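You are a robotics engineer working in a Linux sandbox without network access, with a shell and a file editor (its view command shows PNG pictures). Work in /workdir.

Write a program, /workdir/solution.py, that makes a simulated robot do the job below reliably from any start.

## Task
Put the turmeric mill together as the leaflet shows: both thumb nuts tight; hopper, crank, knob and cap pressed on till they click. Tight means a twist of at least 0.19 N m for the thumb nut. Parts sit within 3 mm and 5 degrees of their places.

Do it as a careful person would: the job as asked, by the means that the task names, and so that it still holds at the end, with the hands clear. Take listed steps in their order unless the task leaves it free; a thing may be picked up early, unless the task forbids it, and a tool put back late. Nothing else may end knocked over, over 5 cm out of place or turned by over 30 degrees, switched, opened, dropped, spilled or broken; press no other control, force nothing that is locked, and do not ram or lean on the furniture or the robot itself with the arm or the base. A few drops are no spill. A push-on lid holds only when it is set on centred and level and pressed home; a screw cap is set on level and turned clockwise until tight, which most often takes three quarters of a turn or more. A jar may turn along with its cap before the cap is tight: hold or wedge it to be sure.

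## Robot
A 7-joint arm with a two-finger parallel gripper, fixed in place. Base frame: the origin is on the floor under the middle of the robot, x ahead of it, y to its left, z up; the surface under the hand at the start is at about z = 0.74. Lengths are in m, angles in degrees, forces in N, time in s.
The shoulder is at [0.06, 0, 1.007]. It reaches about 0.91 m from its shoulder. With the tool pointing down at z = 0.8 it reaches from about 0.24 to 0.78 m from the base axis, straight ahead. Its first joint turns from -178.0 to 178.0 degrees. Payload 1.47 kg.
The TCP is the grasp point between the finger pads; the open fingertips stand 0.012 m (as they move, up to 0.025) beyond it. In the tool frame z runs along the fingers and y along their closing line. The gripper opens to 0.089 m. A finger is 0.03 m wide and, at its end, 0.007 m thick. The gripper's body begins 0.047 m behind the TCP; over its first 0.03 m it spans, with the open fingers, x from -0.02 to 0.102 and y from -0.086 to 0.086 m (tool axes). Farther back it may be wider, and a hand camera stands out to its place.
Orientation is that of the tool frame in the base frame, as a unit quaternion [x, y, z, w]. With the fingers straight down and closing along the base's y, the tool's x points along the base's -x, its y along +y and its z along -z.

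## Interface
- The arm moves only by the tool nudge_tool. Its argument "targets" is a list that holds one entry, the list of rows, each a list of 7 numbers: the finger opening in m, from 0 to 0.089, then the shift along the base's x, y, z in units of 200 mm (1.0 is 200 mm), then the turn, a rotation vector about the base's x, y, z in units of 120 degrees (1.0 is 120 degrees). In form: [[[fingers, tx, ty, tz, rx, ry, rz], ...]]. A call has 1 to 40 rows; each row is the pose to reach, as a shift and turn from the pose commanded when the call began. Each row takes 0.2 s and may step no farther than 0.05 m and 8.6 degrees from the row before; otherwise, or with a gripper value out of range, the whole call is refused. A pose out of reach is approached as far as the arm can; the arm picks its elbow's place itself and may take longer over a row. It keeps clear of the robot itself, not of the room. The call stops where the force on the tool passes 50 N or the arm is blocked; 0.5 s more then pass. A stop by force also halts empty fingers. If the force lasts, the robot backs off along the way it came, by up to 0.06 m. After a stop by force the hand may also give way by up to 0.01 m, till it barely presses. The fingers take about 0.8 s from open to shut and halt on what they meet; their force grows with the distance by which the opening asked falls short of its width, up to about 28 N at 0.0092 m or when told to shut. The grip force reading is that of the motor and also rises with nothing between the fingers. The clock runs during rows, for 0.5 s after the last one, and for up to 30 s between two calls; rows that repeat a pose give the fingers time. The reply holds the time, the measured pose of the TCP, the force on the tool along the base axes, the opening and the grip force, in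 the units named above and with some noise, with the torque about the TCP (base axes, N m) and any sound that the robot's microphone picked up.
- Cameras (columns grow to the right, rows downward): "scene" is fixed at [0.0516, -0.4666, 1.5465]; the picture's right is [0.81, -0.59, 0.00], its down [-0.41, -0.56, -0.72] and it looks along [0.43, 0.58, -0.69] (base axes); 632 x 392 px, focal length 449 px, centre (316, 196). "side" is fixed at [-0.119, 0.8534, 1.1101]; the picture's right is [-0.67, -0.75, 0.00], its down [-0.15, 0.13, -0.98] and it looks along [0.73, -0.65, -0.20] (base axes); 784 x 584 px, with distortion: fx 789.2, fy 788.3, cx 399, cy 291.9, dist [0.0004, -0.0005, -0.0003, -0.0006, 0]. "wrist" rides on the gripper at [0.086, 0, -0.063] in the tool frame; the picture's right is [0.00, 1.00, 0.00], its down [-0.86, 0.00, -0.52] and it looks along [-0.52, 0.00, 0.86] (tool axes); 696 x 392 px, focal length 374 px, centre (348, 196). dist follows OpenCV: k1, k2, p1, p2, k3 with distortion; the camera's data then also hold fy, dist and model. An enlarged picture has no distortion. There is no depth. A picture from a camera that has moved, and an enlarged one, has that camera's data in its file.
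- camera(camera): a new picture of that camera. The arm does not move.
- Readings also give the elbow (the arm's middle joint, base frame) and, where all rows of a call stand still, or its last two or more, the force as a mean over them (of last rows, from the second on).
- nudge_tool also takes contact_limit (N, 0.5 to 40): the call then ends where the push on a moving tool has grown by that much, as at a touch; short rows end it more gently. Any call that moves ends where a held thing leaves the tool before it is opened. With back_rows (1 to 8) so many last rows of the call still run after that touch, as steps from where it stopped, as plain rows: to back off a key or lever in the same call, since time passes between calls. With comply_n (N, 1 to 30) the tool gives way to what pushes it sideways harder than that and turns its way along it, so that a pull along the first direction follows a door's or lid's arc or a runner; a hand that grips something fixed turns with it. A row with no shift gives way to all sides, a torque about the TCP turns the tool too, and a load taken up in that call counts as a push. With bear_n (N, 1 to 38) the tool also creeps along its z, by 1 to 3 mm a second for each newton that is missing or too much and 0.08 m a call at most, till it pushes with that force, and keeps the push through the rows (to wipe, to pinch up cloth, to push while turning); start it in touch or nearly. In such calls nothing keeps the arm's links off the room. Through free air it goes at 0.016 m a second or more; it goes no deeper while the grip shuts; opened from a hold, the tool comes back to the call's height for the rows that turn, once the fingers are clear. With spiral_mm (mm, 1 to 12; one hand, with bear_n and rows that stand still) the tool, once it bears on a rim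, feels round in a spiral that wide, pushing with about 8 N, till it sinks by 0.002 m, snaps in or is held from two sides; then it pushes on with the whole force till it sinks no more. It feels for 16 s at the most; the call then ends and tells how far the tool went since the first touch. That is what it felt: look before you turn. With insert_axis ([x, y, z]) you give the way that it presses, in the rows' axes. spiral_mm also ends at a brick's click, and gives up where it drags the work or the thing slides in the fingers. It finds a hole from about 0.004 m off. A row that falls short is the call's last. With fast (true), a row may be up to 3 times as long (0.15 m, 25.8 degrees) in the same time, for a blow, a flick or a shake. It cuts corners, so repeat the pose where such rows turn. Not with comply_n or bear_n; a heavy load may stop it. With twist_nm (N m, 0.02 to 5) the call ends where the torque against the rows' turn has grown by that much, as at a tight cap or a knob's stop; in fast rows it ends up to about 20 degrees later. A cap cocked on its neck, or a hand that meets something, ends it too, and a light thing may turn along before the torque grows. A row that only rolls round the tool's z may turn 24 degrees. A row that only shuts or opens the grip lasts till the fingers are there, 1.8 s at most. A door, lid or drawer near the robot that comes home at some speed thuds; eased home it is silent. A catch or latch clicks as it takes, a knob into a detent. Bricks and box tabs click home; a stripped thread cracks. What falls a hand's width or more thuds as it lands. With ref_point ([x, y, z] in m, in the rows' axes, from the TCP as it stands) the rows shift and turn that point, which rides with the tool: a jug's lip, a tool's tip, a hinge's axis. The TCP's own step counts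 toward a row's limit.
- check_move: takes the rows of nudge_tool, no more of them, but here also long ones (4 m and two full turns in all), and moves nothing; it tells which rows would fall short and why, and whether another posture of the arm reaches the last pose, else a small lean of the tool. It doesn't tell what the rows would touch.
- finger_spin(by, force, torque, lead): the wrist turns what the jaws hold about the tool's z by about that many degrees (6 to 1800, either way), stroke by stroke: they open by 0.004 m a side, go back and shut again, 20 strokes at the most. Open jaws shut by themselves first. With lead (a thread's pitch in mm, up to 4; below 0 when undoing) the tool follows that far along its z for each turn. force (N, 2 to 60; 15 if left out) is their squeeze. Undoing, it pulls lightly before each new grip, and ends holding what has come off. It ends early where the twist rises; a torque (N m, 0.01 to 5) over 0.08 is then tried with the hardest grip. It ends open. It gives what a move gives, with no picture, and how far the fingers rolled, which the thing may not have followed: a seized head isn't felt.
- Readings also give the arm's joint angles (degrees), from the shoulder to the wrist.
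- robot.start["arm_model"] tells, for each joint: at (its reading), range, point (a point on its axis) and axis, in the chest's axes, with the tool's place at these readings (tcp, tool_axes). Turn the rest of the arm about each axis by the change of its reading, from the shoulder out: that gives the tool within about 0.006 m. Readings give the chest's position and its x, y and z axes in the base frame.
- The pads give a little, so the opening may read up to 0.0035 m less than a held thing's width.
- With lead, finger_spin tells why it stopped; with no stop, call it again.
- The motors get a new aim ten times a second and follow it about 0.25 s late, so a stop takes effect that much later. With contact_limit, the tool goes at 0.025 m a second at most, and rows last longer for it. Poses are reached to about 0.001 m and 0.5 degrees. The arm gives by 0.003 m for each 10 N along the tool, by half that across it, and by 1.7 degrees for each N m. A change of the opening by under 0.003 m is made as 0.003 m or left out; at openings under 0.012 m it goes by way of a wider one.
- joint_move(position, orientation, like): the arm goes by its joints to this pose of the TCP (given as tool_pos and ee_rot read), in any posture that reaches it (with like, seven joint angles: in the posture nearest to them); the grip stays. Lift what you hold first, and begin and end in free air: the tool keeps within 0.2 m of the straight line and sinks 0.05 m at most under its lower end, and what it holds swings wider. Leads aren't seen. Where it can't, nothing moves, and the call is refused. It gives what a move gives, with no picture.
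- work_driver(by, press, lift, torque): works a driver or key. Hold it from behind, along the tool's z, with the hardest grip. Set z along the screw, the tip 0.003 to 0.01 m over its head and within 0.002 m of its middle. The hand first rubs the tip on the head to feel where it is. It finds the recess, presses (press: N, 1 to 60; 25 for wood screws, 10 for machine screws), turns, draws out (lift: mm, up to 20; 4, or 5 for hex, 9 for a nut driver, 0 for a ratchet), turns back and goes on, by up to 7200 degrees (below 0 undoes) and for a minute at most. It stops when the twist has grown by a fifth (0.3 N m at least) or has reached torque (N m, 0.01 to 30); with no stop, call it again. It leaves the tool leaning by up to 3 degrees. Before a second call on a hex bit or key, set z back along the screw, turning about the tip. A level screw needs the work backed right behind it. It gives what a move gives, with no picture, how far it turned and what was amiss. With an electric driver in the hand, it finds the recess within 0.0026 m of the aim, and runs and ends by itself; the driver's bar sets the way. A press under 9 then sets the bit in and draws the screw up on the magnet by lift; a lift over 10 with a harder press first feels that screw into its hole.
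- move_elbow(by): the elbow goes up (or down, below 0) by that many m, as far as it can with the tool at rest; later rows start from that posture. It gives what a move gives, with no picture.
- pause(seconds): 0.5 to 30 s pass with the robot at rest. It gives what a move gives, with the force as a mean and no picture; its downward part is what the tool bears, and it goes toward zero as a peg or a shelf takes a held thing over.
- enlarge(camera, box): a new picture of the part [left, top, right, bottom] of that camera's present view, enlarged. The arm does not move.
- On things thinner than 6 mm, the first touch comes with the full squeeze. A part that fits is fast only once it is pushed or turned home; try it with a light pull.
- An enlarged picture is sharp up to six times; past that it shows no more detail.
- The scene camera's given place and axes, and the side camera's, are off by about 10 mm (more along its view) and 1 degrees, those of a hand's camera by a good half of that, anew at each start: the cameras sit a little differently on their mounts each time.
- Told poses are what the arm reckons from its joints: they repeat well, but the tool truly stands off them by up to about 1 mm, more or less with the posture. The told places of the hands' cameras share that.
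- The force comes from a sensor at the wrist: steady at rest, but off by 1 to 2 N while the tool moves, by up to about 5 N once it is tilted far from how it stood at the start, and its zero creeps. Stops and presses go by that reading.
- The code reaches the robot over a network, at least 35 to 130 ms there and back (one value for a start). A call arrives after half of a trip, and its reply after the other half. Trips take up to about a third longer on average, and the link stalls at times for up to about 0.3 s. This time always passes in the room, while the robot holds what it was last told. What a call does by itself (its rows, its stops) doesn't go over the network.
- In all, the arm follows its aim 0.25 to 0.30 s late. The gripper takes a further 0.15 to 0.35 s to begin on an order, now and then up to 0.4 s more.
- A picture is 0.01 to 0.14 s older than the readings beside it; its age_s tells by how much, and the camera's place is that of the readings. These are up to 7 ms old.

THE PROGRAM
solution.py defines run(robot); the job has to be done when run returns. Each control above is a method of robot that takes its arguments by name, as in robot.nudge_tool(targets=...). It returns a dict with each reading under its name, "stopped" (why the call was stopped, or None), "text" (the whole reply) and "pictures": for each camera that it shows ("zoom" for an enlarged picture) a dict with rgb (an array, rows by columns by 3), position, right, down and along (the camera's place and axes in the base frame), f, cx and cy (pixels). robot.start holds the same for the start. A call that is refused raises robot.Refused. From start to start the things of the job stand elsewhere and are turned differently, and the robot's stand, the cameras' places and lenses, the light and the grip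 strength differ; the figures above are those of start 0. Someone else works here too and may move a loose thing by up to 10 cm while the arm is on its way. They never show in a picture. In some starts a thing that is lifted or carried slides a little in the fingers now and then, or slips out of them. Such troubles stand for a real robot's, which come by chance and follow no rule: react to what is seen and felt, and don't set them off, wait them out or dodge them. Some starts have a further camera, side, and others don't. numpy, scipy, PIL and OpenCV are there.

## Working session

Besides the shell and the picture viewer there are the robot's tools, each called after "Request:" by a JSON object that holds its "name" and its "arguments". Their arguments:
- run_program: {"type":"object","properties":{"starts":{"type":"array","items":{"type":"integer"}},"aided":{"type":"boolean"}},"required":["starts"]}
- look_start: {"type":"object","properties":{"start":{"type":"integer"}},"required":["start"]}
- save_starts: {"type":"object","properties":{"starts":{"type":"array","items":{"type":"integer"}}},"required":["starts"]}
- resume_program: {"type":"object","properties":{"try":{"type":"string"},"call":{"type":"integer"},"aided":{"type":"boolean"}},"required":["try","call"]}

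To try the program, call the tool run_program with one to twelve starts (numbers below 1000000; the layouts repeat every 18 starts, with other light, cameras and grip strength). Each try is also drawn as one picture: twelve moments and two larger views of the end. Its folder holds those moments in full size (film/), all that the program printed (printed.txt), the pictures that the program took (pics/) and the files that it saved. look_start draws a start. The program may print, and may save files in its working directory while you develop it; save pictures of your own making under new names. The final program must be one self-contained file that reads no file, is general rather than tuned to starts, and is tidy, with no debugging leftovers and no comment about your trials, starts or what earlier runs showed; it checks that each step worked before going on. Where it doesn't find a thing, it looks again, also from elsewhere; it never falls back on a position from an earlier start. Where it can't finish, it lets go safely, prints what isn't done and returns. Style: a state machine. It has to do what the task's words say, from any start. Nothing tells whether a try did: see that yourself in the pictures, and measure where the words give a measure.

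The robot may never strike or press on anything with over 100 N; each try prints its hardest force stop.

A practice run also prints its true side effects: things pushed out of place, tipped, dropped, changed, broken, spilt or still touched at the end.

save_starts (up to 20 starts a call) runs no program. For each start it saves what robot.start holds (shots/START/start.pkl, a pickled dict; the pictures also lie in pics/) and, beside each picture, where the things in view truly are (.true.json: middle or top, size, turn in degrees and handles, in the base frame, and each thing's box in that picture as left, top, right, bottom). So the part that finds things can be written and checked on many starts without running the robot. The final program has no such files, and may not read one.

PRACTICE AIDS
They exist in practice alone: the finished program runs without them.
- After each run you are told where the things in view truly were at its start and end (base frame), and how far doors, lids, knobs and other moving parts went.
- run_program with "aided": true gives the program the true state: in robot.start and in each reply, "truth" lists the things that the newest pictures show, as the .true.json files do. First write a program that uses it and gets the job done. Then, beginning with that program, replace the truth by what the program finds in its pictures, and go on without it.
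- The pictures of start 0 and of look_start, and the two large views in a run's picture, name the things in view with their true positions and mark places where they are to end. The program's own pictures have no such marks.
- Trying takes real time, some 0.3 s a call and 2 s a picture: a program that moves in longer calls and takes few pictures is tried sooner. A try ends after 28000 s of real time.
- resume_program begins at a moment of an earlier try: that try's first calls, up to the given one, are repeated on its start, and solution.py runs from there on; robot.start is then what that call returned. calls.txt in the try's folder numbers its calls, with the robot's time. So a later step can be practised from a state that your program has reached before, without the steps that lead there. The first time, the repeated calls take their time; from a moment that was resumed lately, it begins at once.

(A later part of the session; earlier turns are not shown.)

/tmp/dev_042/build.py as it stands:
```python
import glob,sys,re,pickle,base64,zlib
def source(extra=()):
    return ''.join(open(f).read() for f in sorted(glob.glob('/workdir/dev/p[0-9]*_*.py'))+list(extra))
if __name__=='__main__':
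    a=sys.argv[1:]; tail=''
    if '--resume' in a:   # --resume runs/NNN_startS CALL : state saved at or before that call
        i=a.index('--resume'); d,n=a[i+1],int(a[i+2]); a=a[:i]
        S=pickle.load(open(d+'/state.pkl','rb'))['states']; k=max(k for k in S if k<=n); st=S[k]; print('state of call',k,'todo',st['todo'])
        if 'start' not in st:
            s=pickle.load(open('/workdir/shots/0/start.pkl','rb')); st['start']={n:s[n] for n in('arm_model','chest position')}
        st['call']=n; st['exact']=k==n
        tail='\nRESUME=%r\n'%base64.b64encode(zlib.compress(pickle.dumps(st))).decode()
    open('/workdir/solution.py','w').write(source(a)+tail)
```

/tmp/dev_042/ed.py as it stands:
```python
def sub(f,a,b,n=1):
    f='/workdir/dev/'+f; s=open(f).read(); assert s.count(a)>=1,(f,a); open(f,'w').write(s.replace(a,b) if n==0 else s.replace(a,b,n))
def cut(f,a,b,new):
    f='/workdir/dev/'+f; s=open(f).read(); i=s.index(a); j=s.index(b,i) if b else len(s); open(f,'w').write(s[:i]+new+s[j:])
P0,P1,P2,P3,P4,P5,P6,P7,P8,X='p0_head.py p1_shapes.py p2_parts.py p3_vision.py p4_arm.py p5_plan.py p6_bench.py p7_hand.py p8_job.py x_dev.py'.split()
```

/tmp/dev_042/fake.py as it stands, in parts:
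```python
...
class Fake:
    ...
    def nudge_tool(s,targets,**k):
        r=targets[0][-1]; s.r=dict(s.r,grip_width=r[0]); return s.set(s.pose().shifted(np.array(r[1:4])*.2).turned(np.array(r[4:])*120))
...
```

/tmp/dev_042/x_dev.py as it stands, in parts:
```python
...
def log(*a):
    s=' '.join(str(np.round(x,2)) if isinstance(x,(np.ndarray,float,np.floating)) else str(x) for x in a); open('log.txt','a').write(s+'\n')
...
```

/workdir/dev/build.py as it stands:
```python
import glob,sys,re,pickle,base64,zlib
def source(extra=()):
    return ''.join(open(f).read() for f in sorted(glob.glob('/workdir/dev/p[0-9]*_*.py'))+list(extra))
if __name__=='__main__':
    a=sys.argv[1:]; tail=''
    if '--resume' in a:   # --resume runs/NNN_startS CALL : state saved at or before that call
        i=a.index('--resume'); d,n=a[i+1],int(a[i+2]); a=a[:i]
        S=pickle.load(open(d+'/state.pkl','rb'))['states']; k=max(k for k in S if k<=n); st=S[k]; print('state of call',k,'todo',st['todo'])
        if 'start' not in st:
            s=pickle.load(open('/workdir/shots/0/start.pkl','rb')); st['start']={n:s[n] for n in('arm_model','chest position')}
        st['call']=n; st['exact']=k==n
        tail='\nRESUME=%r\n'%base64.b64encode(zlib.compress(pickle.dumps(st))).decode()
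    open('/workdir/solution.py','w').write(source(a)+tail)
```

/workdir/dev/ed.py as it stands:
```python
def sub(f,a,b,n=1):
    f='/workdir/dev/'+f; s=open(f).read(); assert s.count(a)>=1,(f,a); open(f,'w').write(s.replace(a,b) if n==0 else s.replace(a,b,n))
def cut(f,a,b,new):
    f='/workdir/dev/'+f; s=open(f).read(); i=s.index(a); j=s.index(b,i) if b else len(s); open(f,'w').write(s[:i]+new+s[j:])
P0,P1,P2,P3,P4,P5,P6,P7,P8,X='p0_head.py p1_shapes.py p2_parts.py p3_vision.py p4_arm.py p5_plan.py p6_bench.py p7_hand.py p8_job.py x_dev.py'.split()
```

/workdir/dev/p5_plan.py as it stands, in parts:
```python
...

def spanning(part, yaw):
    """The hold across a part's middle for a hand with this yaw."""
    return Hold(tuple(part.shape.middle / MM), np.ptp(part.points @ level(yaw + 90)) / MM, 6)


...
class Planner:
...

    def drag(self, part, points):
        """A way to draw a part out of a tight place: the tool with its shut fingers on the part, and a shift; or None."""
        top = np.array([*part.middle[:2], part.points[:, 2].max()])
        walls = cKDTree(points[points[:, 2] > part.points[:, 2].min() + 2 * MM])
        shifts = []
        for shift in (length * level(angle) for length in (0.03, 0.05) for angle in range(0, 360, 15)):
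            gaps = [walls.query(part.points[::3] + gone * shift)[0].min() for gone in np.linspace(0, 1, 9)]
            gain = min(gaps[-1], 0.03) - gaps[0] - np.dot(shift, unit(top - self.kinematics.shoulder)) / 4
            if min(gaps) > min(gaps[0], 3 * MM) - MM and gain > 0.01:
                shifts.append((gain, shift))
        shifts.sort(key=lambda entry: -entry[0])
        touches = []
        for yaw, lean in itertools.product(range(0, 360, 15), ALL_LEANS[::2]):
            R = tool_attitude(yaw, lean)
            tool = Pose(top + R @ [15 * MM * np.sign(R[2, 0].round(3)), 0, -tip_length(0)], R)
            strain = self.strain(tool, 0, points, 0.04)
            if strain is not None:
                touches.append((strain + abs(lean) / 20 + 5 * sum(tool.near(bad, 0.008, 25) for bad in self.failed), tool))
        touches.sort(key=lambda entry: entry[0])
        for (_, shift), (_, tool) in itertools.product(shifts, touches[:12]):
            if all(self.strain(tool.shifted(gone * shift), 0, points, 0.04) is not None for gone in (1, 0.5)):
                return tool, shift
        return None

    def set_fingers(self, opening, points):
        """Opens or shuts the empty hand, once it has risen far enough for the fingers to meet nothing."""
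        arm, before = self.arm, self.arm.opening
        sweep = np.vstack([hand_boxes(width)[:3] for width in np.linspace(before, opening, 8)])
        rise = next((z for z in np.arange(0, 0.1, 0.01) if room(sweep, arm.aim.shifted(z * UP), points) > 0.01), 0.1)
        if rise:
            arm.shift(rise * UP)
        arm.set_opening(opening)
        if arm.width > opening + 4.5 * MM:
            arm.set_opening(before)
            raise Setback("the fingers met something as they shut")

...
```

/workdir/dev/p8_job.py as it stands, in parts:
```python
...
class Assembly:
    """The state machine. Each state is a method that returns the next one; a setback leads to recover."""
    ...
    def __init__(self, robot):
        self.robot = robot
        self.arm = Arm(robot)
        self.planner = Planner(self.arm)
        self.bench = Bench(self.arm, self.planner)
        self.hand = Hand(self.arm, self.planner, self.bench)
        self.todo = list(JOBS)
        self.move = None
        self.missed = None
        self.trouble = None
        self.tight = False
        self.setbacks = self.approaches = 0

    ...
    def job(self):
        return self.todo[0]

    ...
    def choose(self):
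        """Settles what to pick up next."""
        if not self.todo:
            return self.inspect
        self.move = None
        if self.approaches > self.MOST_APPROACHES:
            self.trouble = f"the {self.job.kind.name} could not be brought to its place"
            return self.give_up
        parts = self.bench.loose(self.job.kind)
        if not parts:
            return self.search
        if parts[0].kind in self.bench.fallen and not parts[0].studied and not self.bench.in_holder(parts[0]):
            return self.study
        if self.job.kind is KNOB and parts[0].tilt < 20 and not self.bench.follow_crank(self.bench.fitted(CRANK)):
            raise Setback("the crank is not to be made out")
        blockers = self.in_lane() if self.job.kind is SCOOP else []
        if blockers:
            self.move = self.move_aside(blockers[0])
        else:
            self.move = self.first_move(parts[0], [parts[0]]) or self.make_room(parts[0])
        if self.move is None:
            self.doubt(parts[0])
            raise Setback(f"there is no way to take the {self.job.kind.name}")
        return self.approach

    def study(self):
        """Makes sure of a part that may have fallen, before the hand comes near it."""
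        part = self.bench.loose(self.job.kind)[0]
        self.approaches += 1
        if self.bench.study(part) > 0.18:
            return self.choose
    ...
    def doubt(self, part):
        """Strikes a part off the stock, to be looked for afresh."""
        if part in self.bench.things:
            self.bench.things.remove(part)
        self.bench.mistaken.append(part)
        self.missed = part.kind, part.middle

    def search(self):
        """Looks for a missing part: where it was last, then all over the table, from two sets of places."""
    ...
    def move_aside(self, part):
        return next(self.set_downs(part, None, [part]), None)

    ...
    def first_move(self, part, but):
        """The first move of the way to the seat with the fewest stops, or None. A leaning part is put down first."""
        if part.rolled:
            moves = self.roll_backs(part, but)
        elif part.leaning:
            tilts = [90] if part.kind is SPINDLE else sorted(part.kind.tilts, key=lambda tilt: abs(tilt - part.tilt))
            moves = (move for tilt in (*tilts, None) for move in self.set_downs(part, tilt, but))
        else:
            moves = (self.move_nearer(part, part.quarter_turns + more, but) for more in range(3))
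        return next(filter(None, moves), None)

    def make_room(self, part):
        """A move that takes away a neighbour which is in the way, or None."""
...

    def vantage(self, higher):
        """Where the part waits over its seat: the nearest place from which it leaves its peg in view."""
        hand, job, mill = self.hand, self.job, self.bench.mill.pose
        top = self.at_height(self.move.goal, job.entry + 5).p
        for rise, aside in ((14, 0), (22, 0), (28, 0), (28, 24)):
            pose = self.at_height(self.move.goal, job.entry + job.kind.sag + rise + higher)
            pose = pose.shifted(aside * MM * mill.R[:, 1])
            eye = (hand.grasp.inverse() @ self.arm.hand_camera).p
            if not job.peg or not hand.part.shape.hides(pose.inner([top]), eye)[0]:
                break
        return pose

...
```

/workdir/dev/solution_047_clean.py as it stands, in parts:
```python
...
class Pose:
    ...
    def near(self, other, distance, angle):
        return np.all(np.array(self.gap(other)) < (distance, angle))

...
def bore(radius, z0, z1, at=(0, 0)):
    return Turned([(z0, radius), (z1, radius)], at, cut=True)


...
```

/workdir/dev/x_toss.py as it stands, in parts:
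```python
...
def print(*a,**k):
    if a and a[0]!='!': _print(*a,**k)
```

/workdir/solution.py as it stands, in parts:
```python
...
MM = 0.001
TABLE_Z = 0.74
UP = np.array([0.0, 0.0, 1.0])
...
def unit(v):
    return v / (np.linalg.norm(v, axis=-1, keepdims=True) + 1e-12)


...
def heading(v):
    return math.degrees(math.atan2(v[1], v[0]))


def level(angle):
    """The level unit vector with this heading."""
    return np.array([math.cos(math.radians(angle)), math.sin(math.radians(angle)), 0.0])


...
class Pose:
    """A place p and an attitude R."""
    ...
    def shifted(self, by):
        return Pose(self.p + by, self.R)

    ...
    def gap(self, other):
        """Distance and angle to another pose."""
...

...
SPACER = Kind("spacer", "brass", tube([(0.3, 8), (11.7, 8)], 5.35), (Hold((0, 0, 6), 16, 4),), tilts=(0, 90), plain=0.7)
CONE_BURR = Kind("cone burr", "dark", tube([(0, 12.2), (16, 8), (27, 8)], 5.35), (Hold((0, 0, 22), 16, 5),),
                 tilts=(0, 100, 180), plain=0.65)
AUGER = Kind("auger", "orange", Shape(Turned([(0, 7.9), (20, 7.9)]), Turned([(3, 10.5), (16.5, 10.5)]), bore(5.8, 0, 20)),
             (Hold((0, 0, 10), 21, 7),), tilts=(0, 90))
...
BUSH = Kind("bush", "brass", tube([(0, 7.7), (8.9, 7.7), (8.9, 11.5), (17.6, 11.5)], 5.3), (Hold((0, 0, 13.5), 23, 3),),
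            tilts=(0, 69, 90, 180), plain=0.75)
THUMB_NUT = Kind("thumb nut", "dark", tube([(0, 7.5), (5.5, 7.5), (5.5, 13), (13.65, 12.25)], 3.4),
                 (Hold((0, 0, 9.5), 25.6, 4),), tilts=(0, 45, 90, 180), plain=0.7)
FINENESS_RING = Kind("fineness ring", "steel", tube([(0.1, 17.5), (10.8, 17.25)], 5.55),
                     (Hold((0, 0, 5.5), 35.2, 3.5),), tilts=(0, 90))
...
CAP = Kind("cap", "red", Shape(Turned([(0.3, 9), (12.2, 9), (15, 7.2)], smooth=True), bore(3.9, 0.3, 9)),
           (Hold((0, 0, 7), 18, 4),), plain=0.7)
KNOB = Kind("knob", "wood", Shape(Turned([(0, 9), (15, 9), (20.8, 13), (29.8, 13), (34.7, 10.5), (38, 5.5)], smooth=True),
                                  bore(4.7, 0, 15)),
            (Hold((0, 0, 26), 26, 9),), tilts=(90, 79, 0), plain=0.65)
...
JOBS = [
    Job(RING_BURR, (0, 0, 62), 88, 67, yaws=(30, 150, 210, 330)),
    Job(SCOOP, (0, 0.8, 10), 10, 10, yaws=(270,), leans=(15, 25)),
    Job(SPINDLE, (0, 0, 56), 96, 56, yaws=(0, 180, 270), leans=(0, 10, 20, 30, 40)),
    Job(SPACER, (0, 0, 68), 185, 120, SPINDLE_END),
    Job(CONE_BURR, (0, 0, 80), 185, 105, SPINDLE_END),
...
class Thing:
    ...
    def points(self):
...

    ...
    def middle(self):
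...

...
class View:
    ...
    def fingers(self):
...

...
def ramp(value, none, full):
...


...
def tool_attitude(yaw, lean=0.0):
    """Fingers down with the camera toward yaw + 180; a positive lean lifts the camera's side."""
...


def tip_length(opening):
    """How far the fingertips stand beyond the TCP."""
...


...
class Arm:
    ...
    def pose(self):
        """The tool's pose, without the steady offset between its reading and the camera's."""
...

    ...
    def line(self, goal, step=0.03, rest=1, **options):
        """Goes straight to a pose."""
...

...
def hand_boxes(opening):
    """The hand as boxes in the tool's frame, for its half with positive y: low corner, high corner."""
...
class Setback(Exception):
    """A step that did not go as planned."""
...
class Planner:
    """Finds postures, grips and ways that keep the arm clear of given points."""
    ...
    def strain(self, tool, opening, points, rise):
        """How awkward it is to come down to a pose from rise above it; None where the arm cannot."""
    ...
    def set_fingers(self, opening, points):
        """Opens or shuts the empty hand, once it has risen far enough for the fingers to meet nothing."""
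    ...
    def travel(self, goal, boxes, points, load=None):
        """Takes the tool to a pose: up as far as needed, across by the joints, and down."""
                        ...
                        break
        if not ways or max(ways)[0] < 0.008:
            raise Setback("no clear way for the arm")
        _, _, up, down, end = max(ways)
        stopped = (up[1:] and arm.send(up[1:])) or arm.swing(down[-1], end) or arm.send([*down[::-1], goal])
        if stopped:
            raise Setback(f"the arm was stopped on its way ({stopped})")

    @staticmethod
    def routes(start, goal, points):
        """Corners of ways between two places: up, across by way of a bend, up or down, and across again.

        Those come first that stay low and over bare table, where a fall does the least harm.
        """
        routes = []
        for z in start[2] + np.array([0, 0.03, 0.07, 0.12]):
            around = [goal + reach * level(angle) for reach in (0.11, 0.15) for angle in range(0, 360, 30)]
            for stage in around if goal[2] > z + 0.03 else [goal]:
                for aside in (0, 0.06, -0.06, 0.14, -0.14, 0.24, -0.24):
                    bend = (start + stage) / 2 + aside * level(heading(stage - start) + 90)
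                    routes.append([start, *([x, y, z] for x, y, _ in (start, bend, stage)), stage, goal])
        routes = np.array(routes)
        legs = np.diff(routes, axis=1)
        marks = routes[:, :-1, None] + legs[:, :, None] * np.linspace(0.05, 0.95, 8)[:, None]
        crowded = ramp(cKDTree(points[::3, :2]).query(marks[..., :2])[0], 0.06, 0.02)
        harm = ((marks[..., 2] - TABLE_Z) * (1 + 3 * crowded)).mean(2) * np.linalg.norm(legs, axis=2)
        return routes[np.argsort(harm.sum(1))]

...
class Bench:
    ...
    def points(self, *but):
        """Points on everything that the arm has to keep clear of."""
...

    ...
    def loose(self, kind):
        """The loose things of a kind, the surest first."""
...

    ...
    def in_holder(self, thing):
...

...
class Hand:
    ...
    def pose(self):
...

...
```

```bash
cd /workdir && python3 - <<'E'
exec(open('/workdir/dev/ed.py').read())
sub(P5,'''    @staticmethod
    def routes(start, goal, points):''','''    def routes(self, start, goal, points):''')
sub(P5,'''        Those come first that stay low and over bare table, where a fall does the least harm.
''','''        Those come first that stay low, over bare table and on this side of the goal, where a fall does the least harm.
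''')
sub(P5,'''        harm = ((marks[..., 2] - TABLE_Z) * (1 + 3 * crowded)).mean(2) * np.linalg.norm(legs, axis=2)
''','''        behind = ramp((marks - goal) @ level(heading(goal - self.kinematics.shoulder)), 0.02, 0.07)
        harm = ((marks[..., 2] - TABLE_Z) * (1 + 3 * crowded + 2 * behind)).mean(2) * np.linalg.norm(legs, axis=2)
''')
sub(P8,'''        if blockers:
            self.move = self.move_aside(blockers[0])
        else:
            self.move = self.first_move(parts[0], [parts[0]]) or self.make_room(parts[0])
        if self.move is None:
            self.doubt(parts[0])
            raise Setback(f"there is no way to take the {self.job.kind.name}")
        return self.approach

    def study(self):
        """Makes sure of a part that may have fallen, before the hand comes near it."""
        part = self.bench.loose(self.job.kind)[0]
        self.approaches += 1
''','''        if blockers:
            self.subject = part = blockers[0]
            self.move = self.move_aside(part)
        else:
            self.move = self.first_move(part, [part]) or self.make_room(part)
        return self.approach if self.move else self.draw_out if part.studied else self.study

    def study(self):
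        """Makes sure of a part that may have fallen, before the hand comes near it."""
        part = self.subject
        self.approaches += 1
''')
sub(P8,'''        if parts[0].kind in self.bench.fallen and not parts[0].studied and not self.bench.in_holder(parts[0]):
            return self.study
        if self.job.kind is KNOB and parts[0].tilt < 20 and''','''        self.subject = part = parts[0]
        if part.kind in self.bench.fallen and not part.studied and not self.bench.in_holder(part):
            return self.study
        if self.job.kind is KNOB and part.tilt < 20 and''')
sub(P8,'''        self.move = None
        self.missed = None
''','''        self.subject = self.move = None
        self.missed = None
''')
sub(P8,'''    def vantage(self, higher):''','''    def draw_out(self):
        """Drags a part that the jaws cannot get round into the open, under the tips of the shut fingers."""
        arm, bench, part = self.arm, self.bench, self.subject
        way = self.planner.drag(part, bench.points(part))
        if way is None:
            self.doubt(part)
            raise Setback(f"there is no way to take the {part.kind.name}")
        tool, shift = way
        self.planner.set_fingers(0, bench.points())
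        self.planner.travel(tool.shifted(0.03 * UP), hand_boxes(0), bench.points())
        self.planner.failed.append(tool)
        arm.line(tool.shifted(0.01 * UP))
        if arm.line(tool.shifted(-6 * MM * UP), step=0.002, contact_limit=2) and arm.pose.gap(tool)[0] < 5 * MM:
            arm.shift(-1.5 * MM * UP)
            arm.shift(shift, step=0.004, contact_limit=15)
        arm.shift(0.03 * UP)
        bench.things.remove(part)
        bench.fallen.add(part.kind)
        self.missed = part.kind, part.middle + shift
        return self.search

    def vantage(self, higher):''')
E
sed -n '/def choose/,/def doubt/p' dev/p8_job.py
cat > dev/x_drag.py <<'E'

# harness: every listed kind is dragged twice where it lies, whether or not it could be gripped
PLAN=[SPACER,AUGER,BUSH,THUMB_NUT,FINENESS_RING,CAP,KNOB,CONE_BURR]
_survey=Assembly.survey
def survey(s):
    _survey(s)
    for k in PLAN:
        s.todo=[next(j for j in JOBS if j.kind is k)]; s.planner.failed=[]
        for n in range(2):
            try:
                if not s.bench.loose(k): print(k.name,'lost',end='; '); break
                s.subject=p=min(s.bench.loose(k),key=lambda t:t.middle[0]); s.study(); was=p.middle; t0=p.tilt
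                log('DRAG',k.name,was.round(3).tolist(),round(t0))
                def drag(self,part,points):
                    lean=(0,30)[n]; top=np.array([*part.middle[:2],part.points[:,2].max()])
                    for yaw in (180,150,210,120,240,90,270):
                      for a in (180,90,270,135,225,0)[n:]:
                        R=tool_attitude(yaw,lean); tool=Pose(top+R@[15*MM*np.sign(R[2,0].round(3)),0,-tip_length(0)],R); sh=.04*level(a)
                        if all(self.strain(tool.shifted(g*sh),0,points,.04) is not None for g in(0,1)) and cdist(part.points[::3]+sh,points).min()>.015:
                            LAST['sh']=sh; return tool,sh
                Planner.drag=drag
                s.draw_out(); s.search()
                q=min(s.bench.loose(k),key=lambda t:np.linalg.norm(t.middle-was)); d=q.middle-was
                print(k.name[:6],n,'T%d>%d'%(t0,q.tilt),'%d/%d'%(d@unit(LAST['sh'])/MM,np.linalg.norm(d[:2])/MM),end='; ')
            except Setback as e: print(k.name,n,str(e)[:20],end='; ')
    return None
Assembly.survey=survey
E
python3 dev/build.py dev/x_dev.py dev/x_drag.py && python3 -m py_compile solution.py
```

```text
    def choose(self):
        """Settles what to pick up next."""
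        if not self.todo:
            return self.inspect
        self.move = None
        if self.approaches > self.MOST_APPROACHES:
            self.trouble = f"the {self.job.kind.name} could not be brought to its place"
            return self.give_up
        parts = self.bench.loose(self.job.kind)
        if not parts:
            return self.search
        self.subject = part = parts[0]
        if part.kind in self.bench.fallen and not part.studied and not self.bench.in_holder(part):
            return self.study
        if self.job.kind is KNOB and part.tilt < 20 and not self.bench.follow_crank(self.bench.fitted(CRANK)):
            raise Setback("the crank is not to be made out")
        blockers = self.in_lane() if self.job.kind is SCOOP else []
        if blockers:
            self.subject = part = blockers[0]
            self.move = self.move_aside(part)
        else:
            self.move = self.first_move(part, [part]) or self.make_room(part)
        return self.approach if self.move else self.draw_out if part.studied else self.study

    def study(self):
        """Makes sure of a part that may have fallen, before the hand comes near it."""
        part = self.subject
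        self.approaches += 1
        if self.bench.study(part) > 0.18:
            return self.choose
        self.doubt(part)
        return self.search

    def doubt(self, part):
```

```bash
cd /workdir && python3 - <<'E'
exec(open('/workdir/dev/ed.py').read())
sub(P8,'''        if part.kind in self.bench.fallen and not part.studied and not self.bench.in_holder(part):
''','''        if part.kind in self.bench.fallen and self.unsure(part):
''')
sub(P8,'''        return self.approach if self.move else self.draw_out if part.studied else self.study

    def study(self):
        """Makes sure of a part that may have fallen, before the hand comes near it."""
''','''        if self.move:
            return self.approach
        return self.study if self.unsure(part) else self.draw_out

    def unsure(self, part):
        return not part.studied and not self.bench.in_holder(part)

    def study(self):
        """Makes sure of a part that may have fallen, or lies in a tight place, before the hand comes near it."""
''')
sub(P8,'''        way = self.planner.drag(part, bench.points(part))
''','''        self.approaches += 1
        way = None if bench.in_holder(part) else self.planner.drag(part, bench.points(part))
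''')
E
python3 dev/build.py dev/x_dev.py dev/x_drag.py && python3 -m py_compile solution.py
```

```text
(no output)
```

Request:
{"name": "run_program", "arguments": {"starts": [2]}}

```text
start 2: the program ran to its end; ended at 427 s after 264 calls; force stops 0; side effects: none; picture: runs/049_start2/film.png
truly, at the start (base frame, m): catch scoop middle [0.71, 0.231, 0.757], turned 73.0 degrees; six-sided ring burr middle [0.592, 0.187, 0.757], turned 41.0 degrees; mill spindle middle [0.648, 0.345, 0.808], turned -90.0 degrees; brass spacer middle [0.749, 0.37, 0.746], turned 42.0 degrees; cone burr middle [0.553, 0.371, 0.753], turned 151.0 degrees; feed auger middle [0.532, 0.101, 0.75], turned 14.0 degrees; bearing bridge middle [0.554, -0.328, 0.745], turned -31.0 degrees; flanged bush middle [0.485, 0.107, 0.749], turned -61.0 degrees; fineness ring middle [0.67, -0.352, 0.745], turned 146.0 degrees; brass hopper middle [0.549, -0.164, 0.762], turned -10.0 degrees; thumb nut middle [0.453, -0.241, 0.747], turned -95.0 degrees; thumb nut middle [0.416, 0.033, 0.747], turned 33.0 degrees; mill crank middle [0.672, -0.06, 0.752], turned -61.0 degrees; crank knob middle [0.737, -0.212, 0.753], turned 32.0 degrees; red spindle cap middle [0.531, 0.036, 0.747], turned 0.0 degrees
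truly, at the end (base frame, m): catch scoop middle [0.71, 0.231, 0.757], turned 73.0 degrees; six-sided ring burr middle [0.592, 0.187, 0.757], turned 41.0 degrees; mill spindle middle [0.648, 0.345, 0.808], turned -90.0 degrees; brass spacer middle [0.749, 0.37, 0.746], turned 42.0 degrees; cone burr middle [0.518, 0.388, 0.753], turned 151.0 degrees; feed auger middle [0.412, -0.222, 0.75], turned 34.0 degrees; bearing bridge middle [0.554, -0.328, 0.745], turned -31.0 degrees; flanged bush middle [0.485, 0.107, 0.749], turned -61.0 degrees; fineness ring middle [0.67, -0.352, 0.745], turned 146.0 degrees; brass hopper middle [0.549, -0.164, 0.762], turned -10.0 degrees; thumb nut middle [0.453, -0.243, 0.747], turned -90.0 degrees; thumb nut middle [0.416, 0.033, 0.747], turned 33.0 degrees; mill crank middle [0.672, -0.06, 0.752], turned -61.0 degrees; crank knob middle [0.725, -0.187, 0.752], turned 147.0 degrees; red spindle cap middle [0.491, -0.002, 0.747], turned 0.0 degrees; spindle holder middle [0.648, 0.345, 0.755], turned -90.0 degrees
spacer 0 there is no way to t; spacer lost; auger 0 T0>0 39/39; auger 1 T0>89 85/225; bush 0 the fingers met some; bush 1 the fingers met some; thumb nut 0 the fingers met some; thumb nut 1 the fingers met some; fineness ring 0 the fingers met some; fineness ring 1 the fingers met some; cap 0 T0>0 40/40; cap 1 T0>0 39/39; knob 0 T90>89 10/27; knob 1 T79>89 1/1; cone b 0 T0>0 35/35; cone b 1 T0>0 16/16;
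```

```bash
cd /workdir && cp dev/solution_047_clean.py solution.py; sed -n '5,200p' runs/049_start2/log.txt | cut -c1-170 | head -75; grep -n "" runs/049_start2/calls.txt | sed -n '78,100p' | cut -d: -f2 | tr '\n' ';'
```

```text
  study spacer #45 [0.75, 0.37, 0.745] tilt 0 -> 0  0.74 s002
DRAG spacer [0.75, 0.37, 0.745] 0
  study auger #54 [0.533, 0.101, 0.749] tilt 0 -> 0  0.39 s003
DRAG auger [0.533, 0.101, 0.749] 0
   #60 nudge_ 2 t 97.4 [-26.2 -85.8  20.5] F [-0.3 -0.5  0.4] w 0.0 stopped in row 8: the force on the tool changed by as much a 
   #62 nudge_ 15 t 101.5 [-66.4 -85.9  20.4] F [-0.2 -1.7  4. ] w 0.0  
  search  #63 t 102.7
  stock + auger(0.53,0.14)0.65 spacer(0.52,-0.20)0.25 -  s004
  study auger #76 [0.533, 0.141, 0.749] tilt 0 -> 0  0.46 s005
DRAG auger [0.533, 0.141, 0.749] 0
   #81 nudge_ 2 t 131.6 [-59.1 -74.7  26.6] F [-0.3  0.4  0. ] w 0.0 stopped in row 9: the force on the tool changed by as much a 
   #83 nudge_ 15 t 135.7 [-98.4 -75.1  26.3] F [ 0.6 -1.3  3.4] w 0.3  
  search  #84 t 136.9
  stock + auger(0.32,0.23,T90)0.39 -  s006
  study bush #95 [0.486, 0.106, 0.748] tilt 0 -> 0  0.76 s007
DRAG bush [0.486, 0.106, 0.748] 0
  study bush #104 [0.486, 0.106, 0.748] tilt 0 -> 0  0.74 s008
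DRAG bush [0.486, 0.106, 0.748] 0
  study thumb nut #113 [0.416, 0.032, 0.746] tilt 0 -> 0  0.48 s009
DRAG thumb nut [0.416, 0.032, 0.746] 0
  study thumb nut #122 [0.416, 0.032, 0.746] tilt 0 -> 0  0.45 s010
DRAG thumb nut [0.416, 0.032, 0.746] 0
  study fineness ring #132 [0.671, -0.352, 0.745] tilt 0 -> 0  0.57 s011
DRAG fineness ring [0.671, -0.352, 0.745] 0
  study fineness ring #141 [0.671, -0.352, 0.745] tilt 0 -> 0  0.57 s012
DRAG fineness ring [0.671, -0.352, 0.745] 0
  study cap #152 [0.532, 0.036, 0.747] tilt 0 -> 0  0.48 s013
DRAG cap [0.532, 0.036, 0.747] 0
   #158 nudge_ 2 t 256.0 [ 38.7 -87.1  15.6] F [-0.4 -0.3  0.9] w 0.0 stopped in row 8: the force on the tool changed by as much a 
   #160 nudge_ 15 t 259.9 [  38.4 -125.4   15.5] F [ 1.2 -0.2  4. ] w 0.0  
  search  #161 t 261.1
  stock + cap(0.49,0.04)0.85 -  s014
  study cap #174 [0.491, 0.036, 0.747] tilt 0 -> 0  0.47 s015
DRAG cap [0.491, 0.036, 0.747] 0
   #179 nudge_ 2 t 288.0 [  44.4 -116.3   23.2] F [-0.6  0.2  0.3] w 0.0 stopped in row 8: the force on the tool changed by as much a 
   #181 nudge_ 15 t 291.9 [  83.4 -115.5   22.9] F [-0.9  1.9  4.3] w 0.0  
  search  #182 t 293.1
  stock + auger(0.41,-0.22,T90)0.57 cap(0.49,-0.00)0.77 - auger(0.32,0.23,T90)0.39 s016
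  study knob #193 [0.737, -0.213, 0.752] tilt 90 -> 90  0.46 s017
DRAG knob [0.737, -0.213, 0.752] 90
   #198 nudge_ 2 t 321.7 [287.4 119.3  26.5] F [-0.3 -0.4  0.9] w 0.0 stopped in row 8: the force on the tool changed by as much a 
   #200 nudge_ 15 t 325.8 [287.9  79.2  26.7] F [-0.8 -0.5  4.6] w 0.0  
  search  #201 t 327.0
  stock + knob(0.73,-0.19,T90)0.83 -  s018
  study knob #212 [0.727, -0.189, 0.752] tilt 90 -> 79  0.4 s019
DRAG knob [0.727, -0.189, 0.752] 79
   #217 nudge_ 2 t 353.0 [262.7 122.4  33.8] F [-0.1  0.2  0.4] w 0.0 stopped in row 9: the force on the tool changed by as much a 
   #219 nudge_ 15 t 357.1 [221.9 121.5  32. ] F [ 0.  -0.1 -0.2] w 0.0  
  search  #220 t 358.3
  stock + knob(0.73,-0.19,T90)0.79 -  s020
  study cone burr #232 [0.554, 0.371, 0.753] tilt 0 -> 0  0.51 s021
DRAG cone burr [0.554, 0.371, 0.753] 0
   #238 nudge_ 2 t 386.5 [-297.   -65.    27.5] F [-0.2 -0.5  1. ] w 0.0 stopped in row 8: the force on the tool changed by as much a 
   #240 nudge_ 15 t 390.6 [-296.3 -104.1   27.7] F [ 1.2 -0.7  4.4] w 0.0  
  search  #241 t 391.8
  stock + cone burr(0.52,0.37)0.66 -  s022
  study cone burr #252 [0.518, 0.371, 0.753] tilt 0 -> 0  0.49 s023
DRAG cone burr [0.518, 0.371, 0.753] 0
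   #257 nudge_ 2 t 416.2 [-297.2  -88.    34.3] F [-0.5 -0.4  0.6] w 0.0 stopped in row 8: the force on the tool changed by as much a 
   #259 nudge_ 15 t 420.1 [-337.5  -89.1   32.5] F [-0.1  0.2  1. ] w 0.0  
  search  #260 t 421.3
  stock + cone burr(0.52,0.39)0.62 -  s024
END t 427.0 cpu 62.43 todo 1
78 126.7 s joint_move;79 128.2 s nudge_tool;80 129.2 s nudge_tool;81 131.6 s nudge_tool;82 132.6 s nudge_tool;83 135.7 s nudge_tool;84 136.9 s nudge_tool;85 138.9 s nudge_tool;86 141.9 s joint_move;87 143.0 s nudge_tool;88 143.1 s camera;89 146.2 s nudge_tool;90 148.1 s joint_move;91 149.2 s nudge_tool;92 149.3 s enlarge;93 152.0 s joint_move;94 153.0 s nudge_tool;95 153.1 s enlarge;96 156.4 s nudge_tool;97 158.4 s nudge_tool;98 159.5 s nudge_tool;99 162.1 s joint_move;100 163.1 s nudge_tool;
```

```bash
cd /workdir && grep -l "as they shut" runs/*/log.txt | head; cat > solution.py <<'E'
def run(robot):
    def go(w, n=2):
        t0 = go.t
        r = robot.nudge_tool(targets=[[[w, 0, 0, 0, 0, 0, 0]] * n]); go.t = r["time_s"]
        return "%.1f/%.1fs" % (r["grip_width"] * 1000, go.t - t0)
    go.t = 0
    out = []
    for k in range(10):
        out.append(go(0.0) + " then " + go(0.0)); go(0.089); go(0.089)
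    print("; ".join(out))
E
```

```text
(no output)
```

Request:
{"name": "run_program", "arguments": {"starts": [2]}}

```text
start 2: the program ran to its end; ended at 63 s after 40 calls; force stops 0; side effects: none; picture: runs/050_start2/film.png
truly, at the start (base frame, m): catch scoop middle [0.71, 0.231, 0.757], turned 73.0 degrees; six-sided ring burr middle [0.592, 0.187, 0.757], turned 41.0 degrees; mill spindle middle [0.648, 0.345, 0.808], turned -90.0 degrees; brass spacer middle [0.749, 0.37, 0.746], turned 42.0 degrees; cone burr middle [0.553, 0.371, 0.753], turned 151.0 degrees; feed auger middle [0.532, 0.101, 0.75], turned 14.0 degrees; bearing bridge middle [0.554, -0.328, 0.745], turned -31.0 degrees; flanged bush middle [0.485, 0.107, 0.749], turned -61.0 degrees; fineness ring middle [0.67, -0.352, 0.745], turned 146.0 degrees; brass hopper middle [0.549, -0.164, 0.762], turned -10.0 degrees; thumb nut middle [0.453, -0.241, 0.747], turned -95.0 degrees; thumb nut middle [0.416, 0.033, 0.747], turned 33.0 degrees; mill crank middle [0.672, -0.06, 0.752], turned -61.0 degrees; crank knob middle [0.737, -0.212, 0.753], turned 32.0 degrees; red spindle cap middle [0.531, 0.036, 0.747], turned 0.0 degrees
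truly, at the end (base frame, m): catch scoop middle [0.71, 0.231, 0.757], turned 73.0 degrees; six-sided ring burr middle [0.592, 0.187, 0.757], turned 41.0 degrees; mill spindle middle [0.648, 0.345, 0.808], turned -90.0 degrees; brass spacer middle [0.749, 0.37, 0.746], turned 42.0 degrees; cone burr middle [0.553, 0.371, 0.753], turned 151.0 degrees; feed auger middle [0.532, 0.101, 0.75], turned 14.0 degrees; bearing bridge middle [0.554, -0.328, 0.745], turned -31.0 degrees; flanged bush middle [0.485, 0.107, 0.749], turned -61.0 degrees; fineness ring middle [0.67, -0.352, 0.745], turned 146.0 degrees; brass hopper middle [0.549, -0.164, 0.762], turned -10.0 degrees; thumb nut middle [0.453, -0.241, 0.747], turned -95.0 degrees; thumb nut middle [0.416, 0.033, 0.747], turned 33.0 degrees; mill crank middle [0.672, -0.06, 0.752], turned -61.0 degrees; crank knob middle [0.737, -0.212, 0.753], turned 32.0 degrees; red spindle cap middle [0.531, 0.036, 0.747], turned 0.0 degrees
0.0/2.1s then 0.0/1.0s; 0.0/2.0s then 0.0/1.1s; 0.0/2.0s then 0.0/1.1s; 0.0/2.1s then 0.0/1.0s; 0.0/2.0s then 0.0/1.0s; 0.0/2.5s then 0.0/1.0s; 0.0/2.0s then 0.0/1.0s; 0.0/2.0s then 0.0/1.0s; 0.0/2.7s then 0.0/1.0s; 0.0/2.0s then 0.0/1.1s
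```

```bash
cd /workdir && cp dev/solution_047_clean.py solution.py; sed -n '56,62p;76,82p;94,100p;103,108p' runs/049_start2/calls.txt | tr '\n' ';'
```

```text
56 91.3 s nudge_tool;57 92.6 s joint_move;58 94.2 s nudge_tool;59 95.3 s nudge_tool;60 97.4 s nudge_tool;61 98.4 s nudge_tool;62 101.5 s nudge_tool;76 121.5 s enlarge;77 125.2 s nudge_tool;78 126.7 s joint_move;79 128.2 s nudge_tool;80 129.2 s nudge_tool;81 131.6 s nudge_tool;82 132.6 s nudge_tool;94 153.0 s nudge_tool;95 153.1 s enlarge;96 156.4 s nudge_tool;97 158.4 s nudge_tool;98 159.5 s nudge_tool;99 162.1 s joint_move;100 163.1 s nudge_tool;103 166.9 s nudge_tool;104 167.0 s enlarge;105 170.2 s nudge_tool;106 172.2 s nudge_tool;107 173.2 s nudge_tool;108 175.9 s joint_move;
```

```bash
cd /workdir && cat > solution.py <<'E'
def run(robot):
    for w in (0.0, 0.0, 0.089, 0.0):
        r = robot.nudge_tool(targets=[[[w, 0, 0, 0, 0, 0, 0]] * 2])
        print(w, r["time_s"], r["grip_width"], r["finger_force"], r["tool_pos"], r["wrist_force"], r["stopped"])
E
```

```text
(no output)
```

Request:
{"name": "resume_program", "arguments": {"try": "runs/049_start2", "call": 95}}

```text
start 2: the program ran to its end; ended at 160 s after 4 calls; force stops 0; side effects: mill auger is still touched; picture: runs/051_start2/film.png
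truly, at the start (base frame, m): catch scoop middle [0.71, 0.231, 0.757], turned 73.0 degrees; six-sided ring burr middle [0.592, 0.187, 0.757], turned 41.0 degrees; mill spindle middle [0.648, 0.345, 0.808], turned -90.0 degrees; brass spacer middle [0.749, 0.37, 0.746], turned 42.0 degrees; cone burr middle [0.553, 0.371, 0.753], turned 151.0 degrees; feed auger middle [0.532, 0.101, 0.75], turned 14.0 degrees; bearing bridge middle [0.554, -0.328, 0.745], turned -31.0 degrees; flanged bush middle [0.485, 0.107, 0.749], turned -61.0 degrees; fineness ring middle [0.67, -0.352, 0.745], turned 146.0 degrees; brass hopper middle [0.549, -0.164, 0.762], turned -10.0 degrees; thumb nut middle [0.453, -0.241, 0.747], turned -95.0 degrees; thumb nut middle [0.416, 0.033, 0.747], turned 33.0 degrees; mill crank middle [0.672, -0.06, 0.752], turned -61.0 degrees; crank knob middle [0.737, -0.212, 0.753], turned 32.0 degrees; red spindle cap middle [0.531, 0.036, 0.747], turned 0.0 degrees
truly, at the end (base frame, m): catch scoop middle [0.71, 0.231, 0.757], turned 73.0 degrees; six-sided ring burr middle [0.592, 0.187, 0.757], turned 41.0 degrees; mill spindle middle [0.648, 0.345, 0.808], turned -90.0 degrees; brass spacer middle [0.749, 0.37, 0.746], turned 42.0 degrees; cone burr middle [0.553, 0.371, 0.753], turned 151.0 degrees; feed auger middle [0.471, 0.125, 0.83], turned 20.0 degrees; bearing bridge middle [0.554, -0.328, 0.745], turned -31.0 degrees; flanged bush middle [0.485, 0.107, 0.749], turned -61.0 degrees; fineness ring middle [0.67, -0.352, 0.745], turned 146.0 degrees; brass hopper middle [0.549, -0.164, 0.762], turned -10.0 degrees; thumb nut middle [0.453, -0.241, 0.747], turned -95.0 degrees; thumb nut middle [0.416, 0.033, 0.747], turned 33.0 degrees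; mill crank middle [0.672, -0.06, 0.752], turned -61.0 degrees; crank knob middle [0.737, -0.212, 0.753], turned 32.0 degrees; red spindle cap middle [0.531, 0.036, 0.747], turned 0.0 degrees; spindle holder middle [0.648, 0.345, 0.755], turned -90.0 degrees
0.0 155.1 0.0145 28.0 [0.485, 0.1115, 0.8606] [-0.2, -0.6, 0.1] None
0.0 156.3 0.0145 27.8 [0.485, 0.1115, 0.8606] [-0.2, -0.5, 0.1] None
0.089 158.3 0.0887 0.1 [0.485, 0.1115, 0.8606] [-0.2, -0.5, 0.1] None
0.0 160.1 0.0145 27.4 [0.485, 0.1115, 0.8606] [-0.2, -0.6, 0.1] None
```

```bash
cd /workdir && cp dev/solution_047_clean.py solution.py
```

```text
(no output)
```

```bash
cd /workdir && python3 - <<'E'
exec(open('/workdir/dev/ed.py').read())
cut(P5,'    def drag(self, part, points):','    def set_fingers(','''    def drag(self, part, points):
        """A way to draw a part out of a tight place: the tool with its shut fingers on the part, and a shift; or None."""
        walls = cKDTree(points[points[:, 2] > part.points[:, 2].min() + 2 * MM])
        outward, shifts, touches = unit(part.middle - self.kinematics.shoulder), [], []
        for shift in (length * level(angle) for length in (0.03, 0.05) for angle in range(0, 360, 15)):
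            gaps = [walls.query(part.points[::3] + gone * shift)[0].min() for gone in np.linspace(0, 1, 9)]
            gain = min(gaps[-1], 0.03) - gaps[0] - np.dot(shift, outward) / 4
            if min(gaps) > min(gaps[0], 3 * MM) - MM and gain > 0.01:
                shifts.append((-gain, len(shifts), shift))
        for yaw, lean in itertools.product(range(0, 360, 15), range(-20, 31, 10)):
            tool = touch_pose(part, tool_attitude(yaw, lean))
            strain = self.strain(tool, 0, points, 0.04)
            if strain is not None:
                tried = sum(tool.near(bad, 0.008, 25) for bad in self.failed)
                touches.append((strain + abs(lean) / 10 + 5 * tried, len(touches), tool))
        for (*_, shift), (*_, tool) in itertools.product(sorted(shifts), sorted(touches)[:12]):
            if all(self.strain(tool.shifted(gone * shift), 0, points, 0.04) is not None for gone in (1, 0.5)):
                return tool, shift
        return None

''')
sub(P5,'''def spanning(part, yaw):''','''def touch_pose(part, R):
    """The tool's pose with the end of the shut fingers on a part. Leaning, their low corner stays out of its bore."""
    crest = part.points[part.points[:, 2] > part.points[:, 2].max() - MM]
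    top, side = np.array([*crest[:, :2].mean(0), crest[:, 2].max()]), np.sign(R[2, 0].round(3))
    low = -side * unit(R[:, 0] * [1, 1, 0])
    return Pose(top + ((crest - top) @ low).max() * low + R @ [12 * MM * side, 0, -tip_length(0)], R)


def spanning(part, yaw):''')
s=open('/workdir/dev/x_drag.py').read()
s=s.replace("PLAN=[SPACER,AUGER,BUSH,THUMB_NUT,FINENESS_RING,CAP,KNOB,CONE_BURR]","PLAN=[AUGER,BUSH,THUMB_NUT,FINENESS_RING,CAP,KNOB]").replace("range(2)","range(3)")
s=s.replace("lean=(0,30)[n];","lean=(10,30,20)[n];").replace("Pose(top+R@[15*MM*np.sign(R[2,0].round(3)),0,-tip_length(0)],R)","touch_pose(part,R)").replace("(180,90,270,135,225,0)[n:]","((180,90,270,135,225,0),(90,270,135,225,0),(0,45,315,270,90))[n]")
open('/workdir/dev/x_drag.py','w').write(s)
E
export OMP_NUM_THREADS=1 OPENBLAS_NUM_THREADS=1; timeout 400 python3 dev/t_cover2.py 048_start78 auger:0 bush:0 thumb_nut:0 cap:90; python3 dev/build.py dev/x_dev.py dev/x_drag.py && python3 -m py_compile solution.py
```

```text
048_start78 auger           0 L:........ B:...... S:...... F:..dd.. X 0 44 s
048_start78 bush            0 L:ssssss.s B:.XXXX. S:...... F:..dd.. X 4 54 s
048_start78 thumb nut       0 L:...s.s.. B:dXXX.. S:...... F:..dd.. X 3 53 s
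048_start78 cap            90 L:......d. B:dXXXXd S:...... F:..dX.. X 5 76 s
```

Request:
{"name": "run_program", "arguments": {"starts": [2]}}

```text
start 2: the program ran to its end; ended at 666 s after 392 calls; force stops 0; side effects: none; picture: runs/052_start2/film.png
truly, at the start (base frame, m): catch scoop middle [0.71, 0.231, 0.757], turned 73.0 degrees; six-sided ring burr middle [0.592, 0.187, 0.757], turned 41.0 degrees; mill spindle middle [0.648, 0.345, 0.808], turned -90.0 degrees; brass spacer middle [0.749, 0.37, 0.746], turned 42.0 degrees; cone burr middle [0.553, 0.371, 0.753], turned 151.0 degrees; feed auger middle [0.532, 0.101, 0.75], turned 14.0 degrees; bearing bridge middle [0.554, -0.328, 0.745], turned -31.0 degrees; flanged bush middle [0.485, 0.107, 0.749], turned -61.0 degrees; fineness ring middle [0.67, -0.352, 0.745], turned 146.0 degrees; brass hopper middle [0.549, -0.164, 0.762], turned -10.0 degrees; thumb nut middle [0.453, -0.241, 0.747], turned -95.0 degrees; thumb nut middle [0.416, 0.033, 0.747], turned 33.0 degrees; mill crank middle [0.672, -0.06, 0.752], turned -61.0 degrees; crank knob middle [0.737, -0.212, 0.753], turned 32.0 degrees; red spindle cap middle [0.531, 0.036, 0.747], turned 0.0 degrees
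truly, at the end (base frame, m): catch scoop middle [0.71, 0.231, 0.757], turned 73.0 degrees; six-sided ring burr middle [0.592, 0.187, 0.757], turned 41.0 degrees; mill spindle middle [0.648, 0.345, 0.808], turned -90.0 degrees; brass spacer middle [0.749, 0.37, 0.746], turned 42.0 degrees; cone burr middle [0.553, 0.371, 0.753], turned 151.0 degrees; feed auger middle [0.556, 0.189, 0.75], turned 7.0 degrees; bearing bridge middle [0.554, -0.328, 0.745], turned -31.0 degrees; flanged bush middle [0.531, 0.11, 0.749], turned -65.0 degrees; fineness ring middle [0.712, -0.311, 0.745], turned 146.0 degrees; brass hopper middle [0.549, -0.164, 0.762], turned -10.0 degrees; thumb nut middle [0.453, -0.241, 0.747], turned -95.0 degrees; thumb nut middle [0.456, 0.032, 0.747], turned 37.0 degrees; mill crank middle [0.672, -0.06, 0.752], turned -61.0 degrees; crank knob middle [0.762, -0.199, 0.752], turned -20.0 degrees; red spindle cap middle [0.56, -0.015, 0.747], turned 4.0 degrees; lemon scent wick middle [0.538, -0.45, 0.758], turned -90.0 degrees
auger 0 T0>0 66/66; auger 1 T0>0 7/12; auger 2 T0>89 14/17; bush 0 T0>0 0/0; bush 1 T0>0 5/6; bush 2 T0>0 42/42; thumb  0 T0>0 0/0; thumb  1 T0>0 0/0; thumb  2 T0>0 40/40; finene 0 T0>0 39/39; finene 1 T0>0 0/1; finene 2 T0>0 39/39; cap 0 T0>0 39/39; cap 1 T0>0 13/14; cap 2 T0>0 38/38; knob 0 T90>79 -2/11; knob 1 T79>79 8/9; knob 2 T79>89 19/19;
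```

```bash
cd /workdir && cp dev/solution_047_clean.py solution.py
```

```text
(no output)
```

```bash
cd /workdir && grep -E "^DRAG|nudge_" runs/052_start2/log.txt | sed -E 's/stopped in row ([0-9]+).*/stop\1/; s/ t [0-9.]+//; s/#[0-9]+ nudge_//' | tr -s ' ' | awk '/^DRAG/{printf "\n%s",$0;next}{printf " |%s",$0}' | cut -c1-190
```

```text
DRAG auger [0.533, 0.101, 0.75] 0 | 2 [-24.7 -82.9 15.9] F [ 0. -0.1 0. ] w 0.0 
DRAG auger [0.538, 0.167, 0.75] 0 | 2 [-93. -78.9 27.3] F [-0.1 0.2 -0.4] w 0.0 stop7 | 15 [-132.7 -78.7 25.8] F [-0.2 0. -0.5] w 0.0 
DRAG auger [0.547, 0.174, 0.75] 0 | 2 [-100. -68.3 25.2] F [-0.3 -0.6 1.3] w 0.0 stop7 | 15 [-139.8 -68.2 23.3] F [-0.1 -0.3 -0.2] w 0.0 
DRAG bush [0.486, 0.106, 0.749] 0 | 2 [ -31.7 -133.1 19.9] F [-0.2 -0.2 0.5] w 0.0 stop8 | 15 [ -32.2 -172.7 19.1] F [-0.1 -0.3 0.1] w 0.0 
DRAG bush [0.485, 0.106, 0.749] 0 | 2 [ -31.7 -135. 23.4] F [-0.3 0.2 -0.1] w 0.0 stop8 | 15 [ -72.5 -134.4 21.8] F [-0.2 0.1 -0.3] w 0.0 
DRAG bush [0.49, 0.111, 0.749] 0 | 2 [ -37.2 -129.8 21.5] F [-0.3 0. 0.1] w 0.0 stop8 | 15 [-37.5 -89.5 21.2] F [-1.2 -0.5 2.5] w 0.0 
DRAG thumb nut [0.416, 0.032, 0.747] 0 | 2 [ 41.8 -202.8 16.3] F [-0.3 0. 0.2] w 0.0 stop8 | [ 41.6 -203. 15.9] F [-1.9 -0.3 4.8] w 0.0  | 15 [ 42.2 -242.7 14.9] F [-0.3 -0.2 -0.1] w 0.0 
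DRAG thumb nut [0.415, 0.032, 0.747] 0 | 2 [ 41.6 -204.7 20. ] F [-0.2 0.2 0. ] w 0.0 stop7 | 15 [ 1.2 -204.8 18.2] F [-0.2 0.1 -0.1] w 0.0 
DRAG thumb nut [0.416, 0.033, 0.747] 0 | 2 [ 41.2 -203.4 17.8] F [0. 0.1 0. ] w 0.0 stop8 | 15 [ 40.9 -163.5 17.2] F [-2. 0.4 4.4] w 0.0 
DRAG fineness ring [0.671, -0.352, 0.745] 0 | 2 [426.6 46.7 13. ] F [ 0. -0.6 0.8] w 0.0 stop8 | 15 [386.6 47.7 12.9] F [ 0.7 -1. 2.9] w 0.0 
DRAG fineness ring [0.672, -0.312, 0.745] 0 | 2 [386.8 47.2 16.9] F [-0.5 0. -0.1] w 0.0 stop8 | 15 [346. 47.3 15.6] F [-0.2 -0.2 -0.2] w 0.0 
DRAG fineness ring [0.674, -0.312, 0.745] 0 | 2 [386. 49.5 15.1] F [ 0. -0.1 0.4] w 0.0 stop7 | 15 [386. 88.6 15. ] F [-1.5 0.2 3.2] w 0.0 
DRAG cap [0.532, 0.036, 0.747] 0 | 2 [ 40.5 -83.5 17. ] F [ 0. -0.3 0.5] w 0.0 stop8 | 15 [ 80. -82.5 16.7] F [0.2 1.2 4.7] w 0.0 
DRAG cap [0.53, -0.003, 0.747] 0 | 2 [ 77.5 -84.8 20.6] F [ 0. -0.1 -0.2] w 0.0 stop8 | 15 [ 37.6 -85.2 19.6] F [ 0.1 -0.2 -0.1] w 0.0 
DRAG cap [0.533, 0.011, 0.747] 0 | 2 [ 63.1 -80.9 19. ] F [-0.1 -0.3 0.4] w 0.0 stop8 | 15 [ 90.8 -53.1 18.9] F [-0.9 0.3 3.4] w 0.0 
DRAG knob [0.737, -0.213, 0.753] 90 | 2 [290.5 119.5 27.7] F [ 0. -0.8 1.3] w 0.0 stop8 | 15 [290.4 79.8 26.2] F [ 0. -0.8 0.5] w 0.0 
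DRAG knob [0.74, -0.202, 0.752] 79 | 2 [283.3 123.6 32.6] F [-0.2 -0.4 1.2] w 0.0 stop9 | 15 [242.9 123.7 31.5] F [ 0. -0.4 0.2] w 0.0 
DRAG knob [0.744, -0.194, 0.752] 79 | 2 [272.6 127.9 30.7] F [ 0. -0.3 0.6] w 0.0 stop9 | 15 [272.9 167.7 28.4] F [ 0. -0.4 0.5] w 0.0 
```

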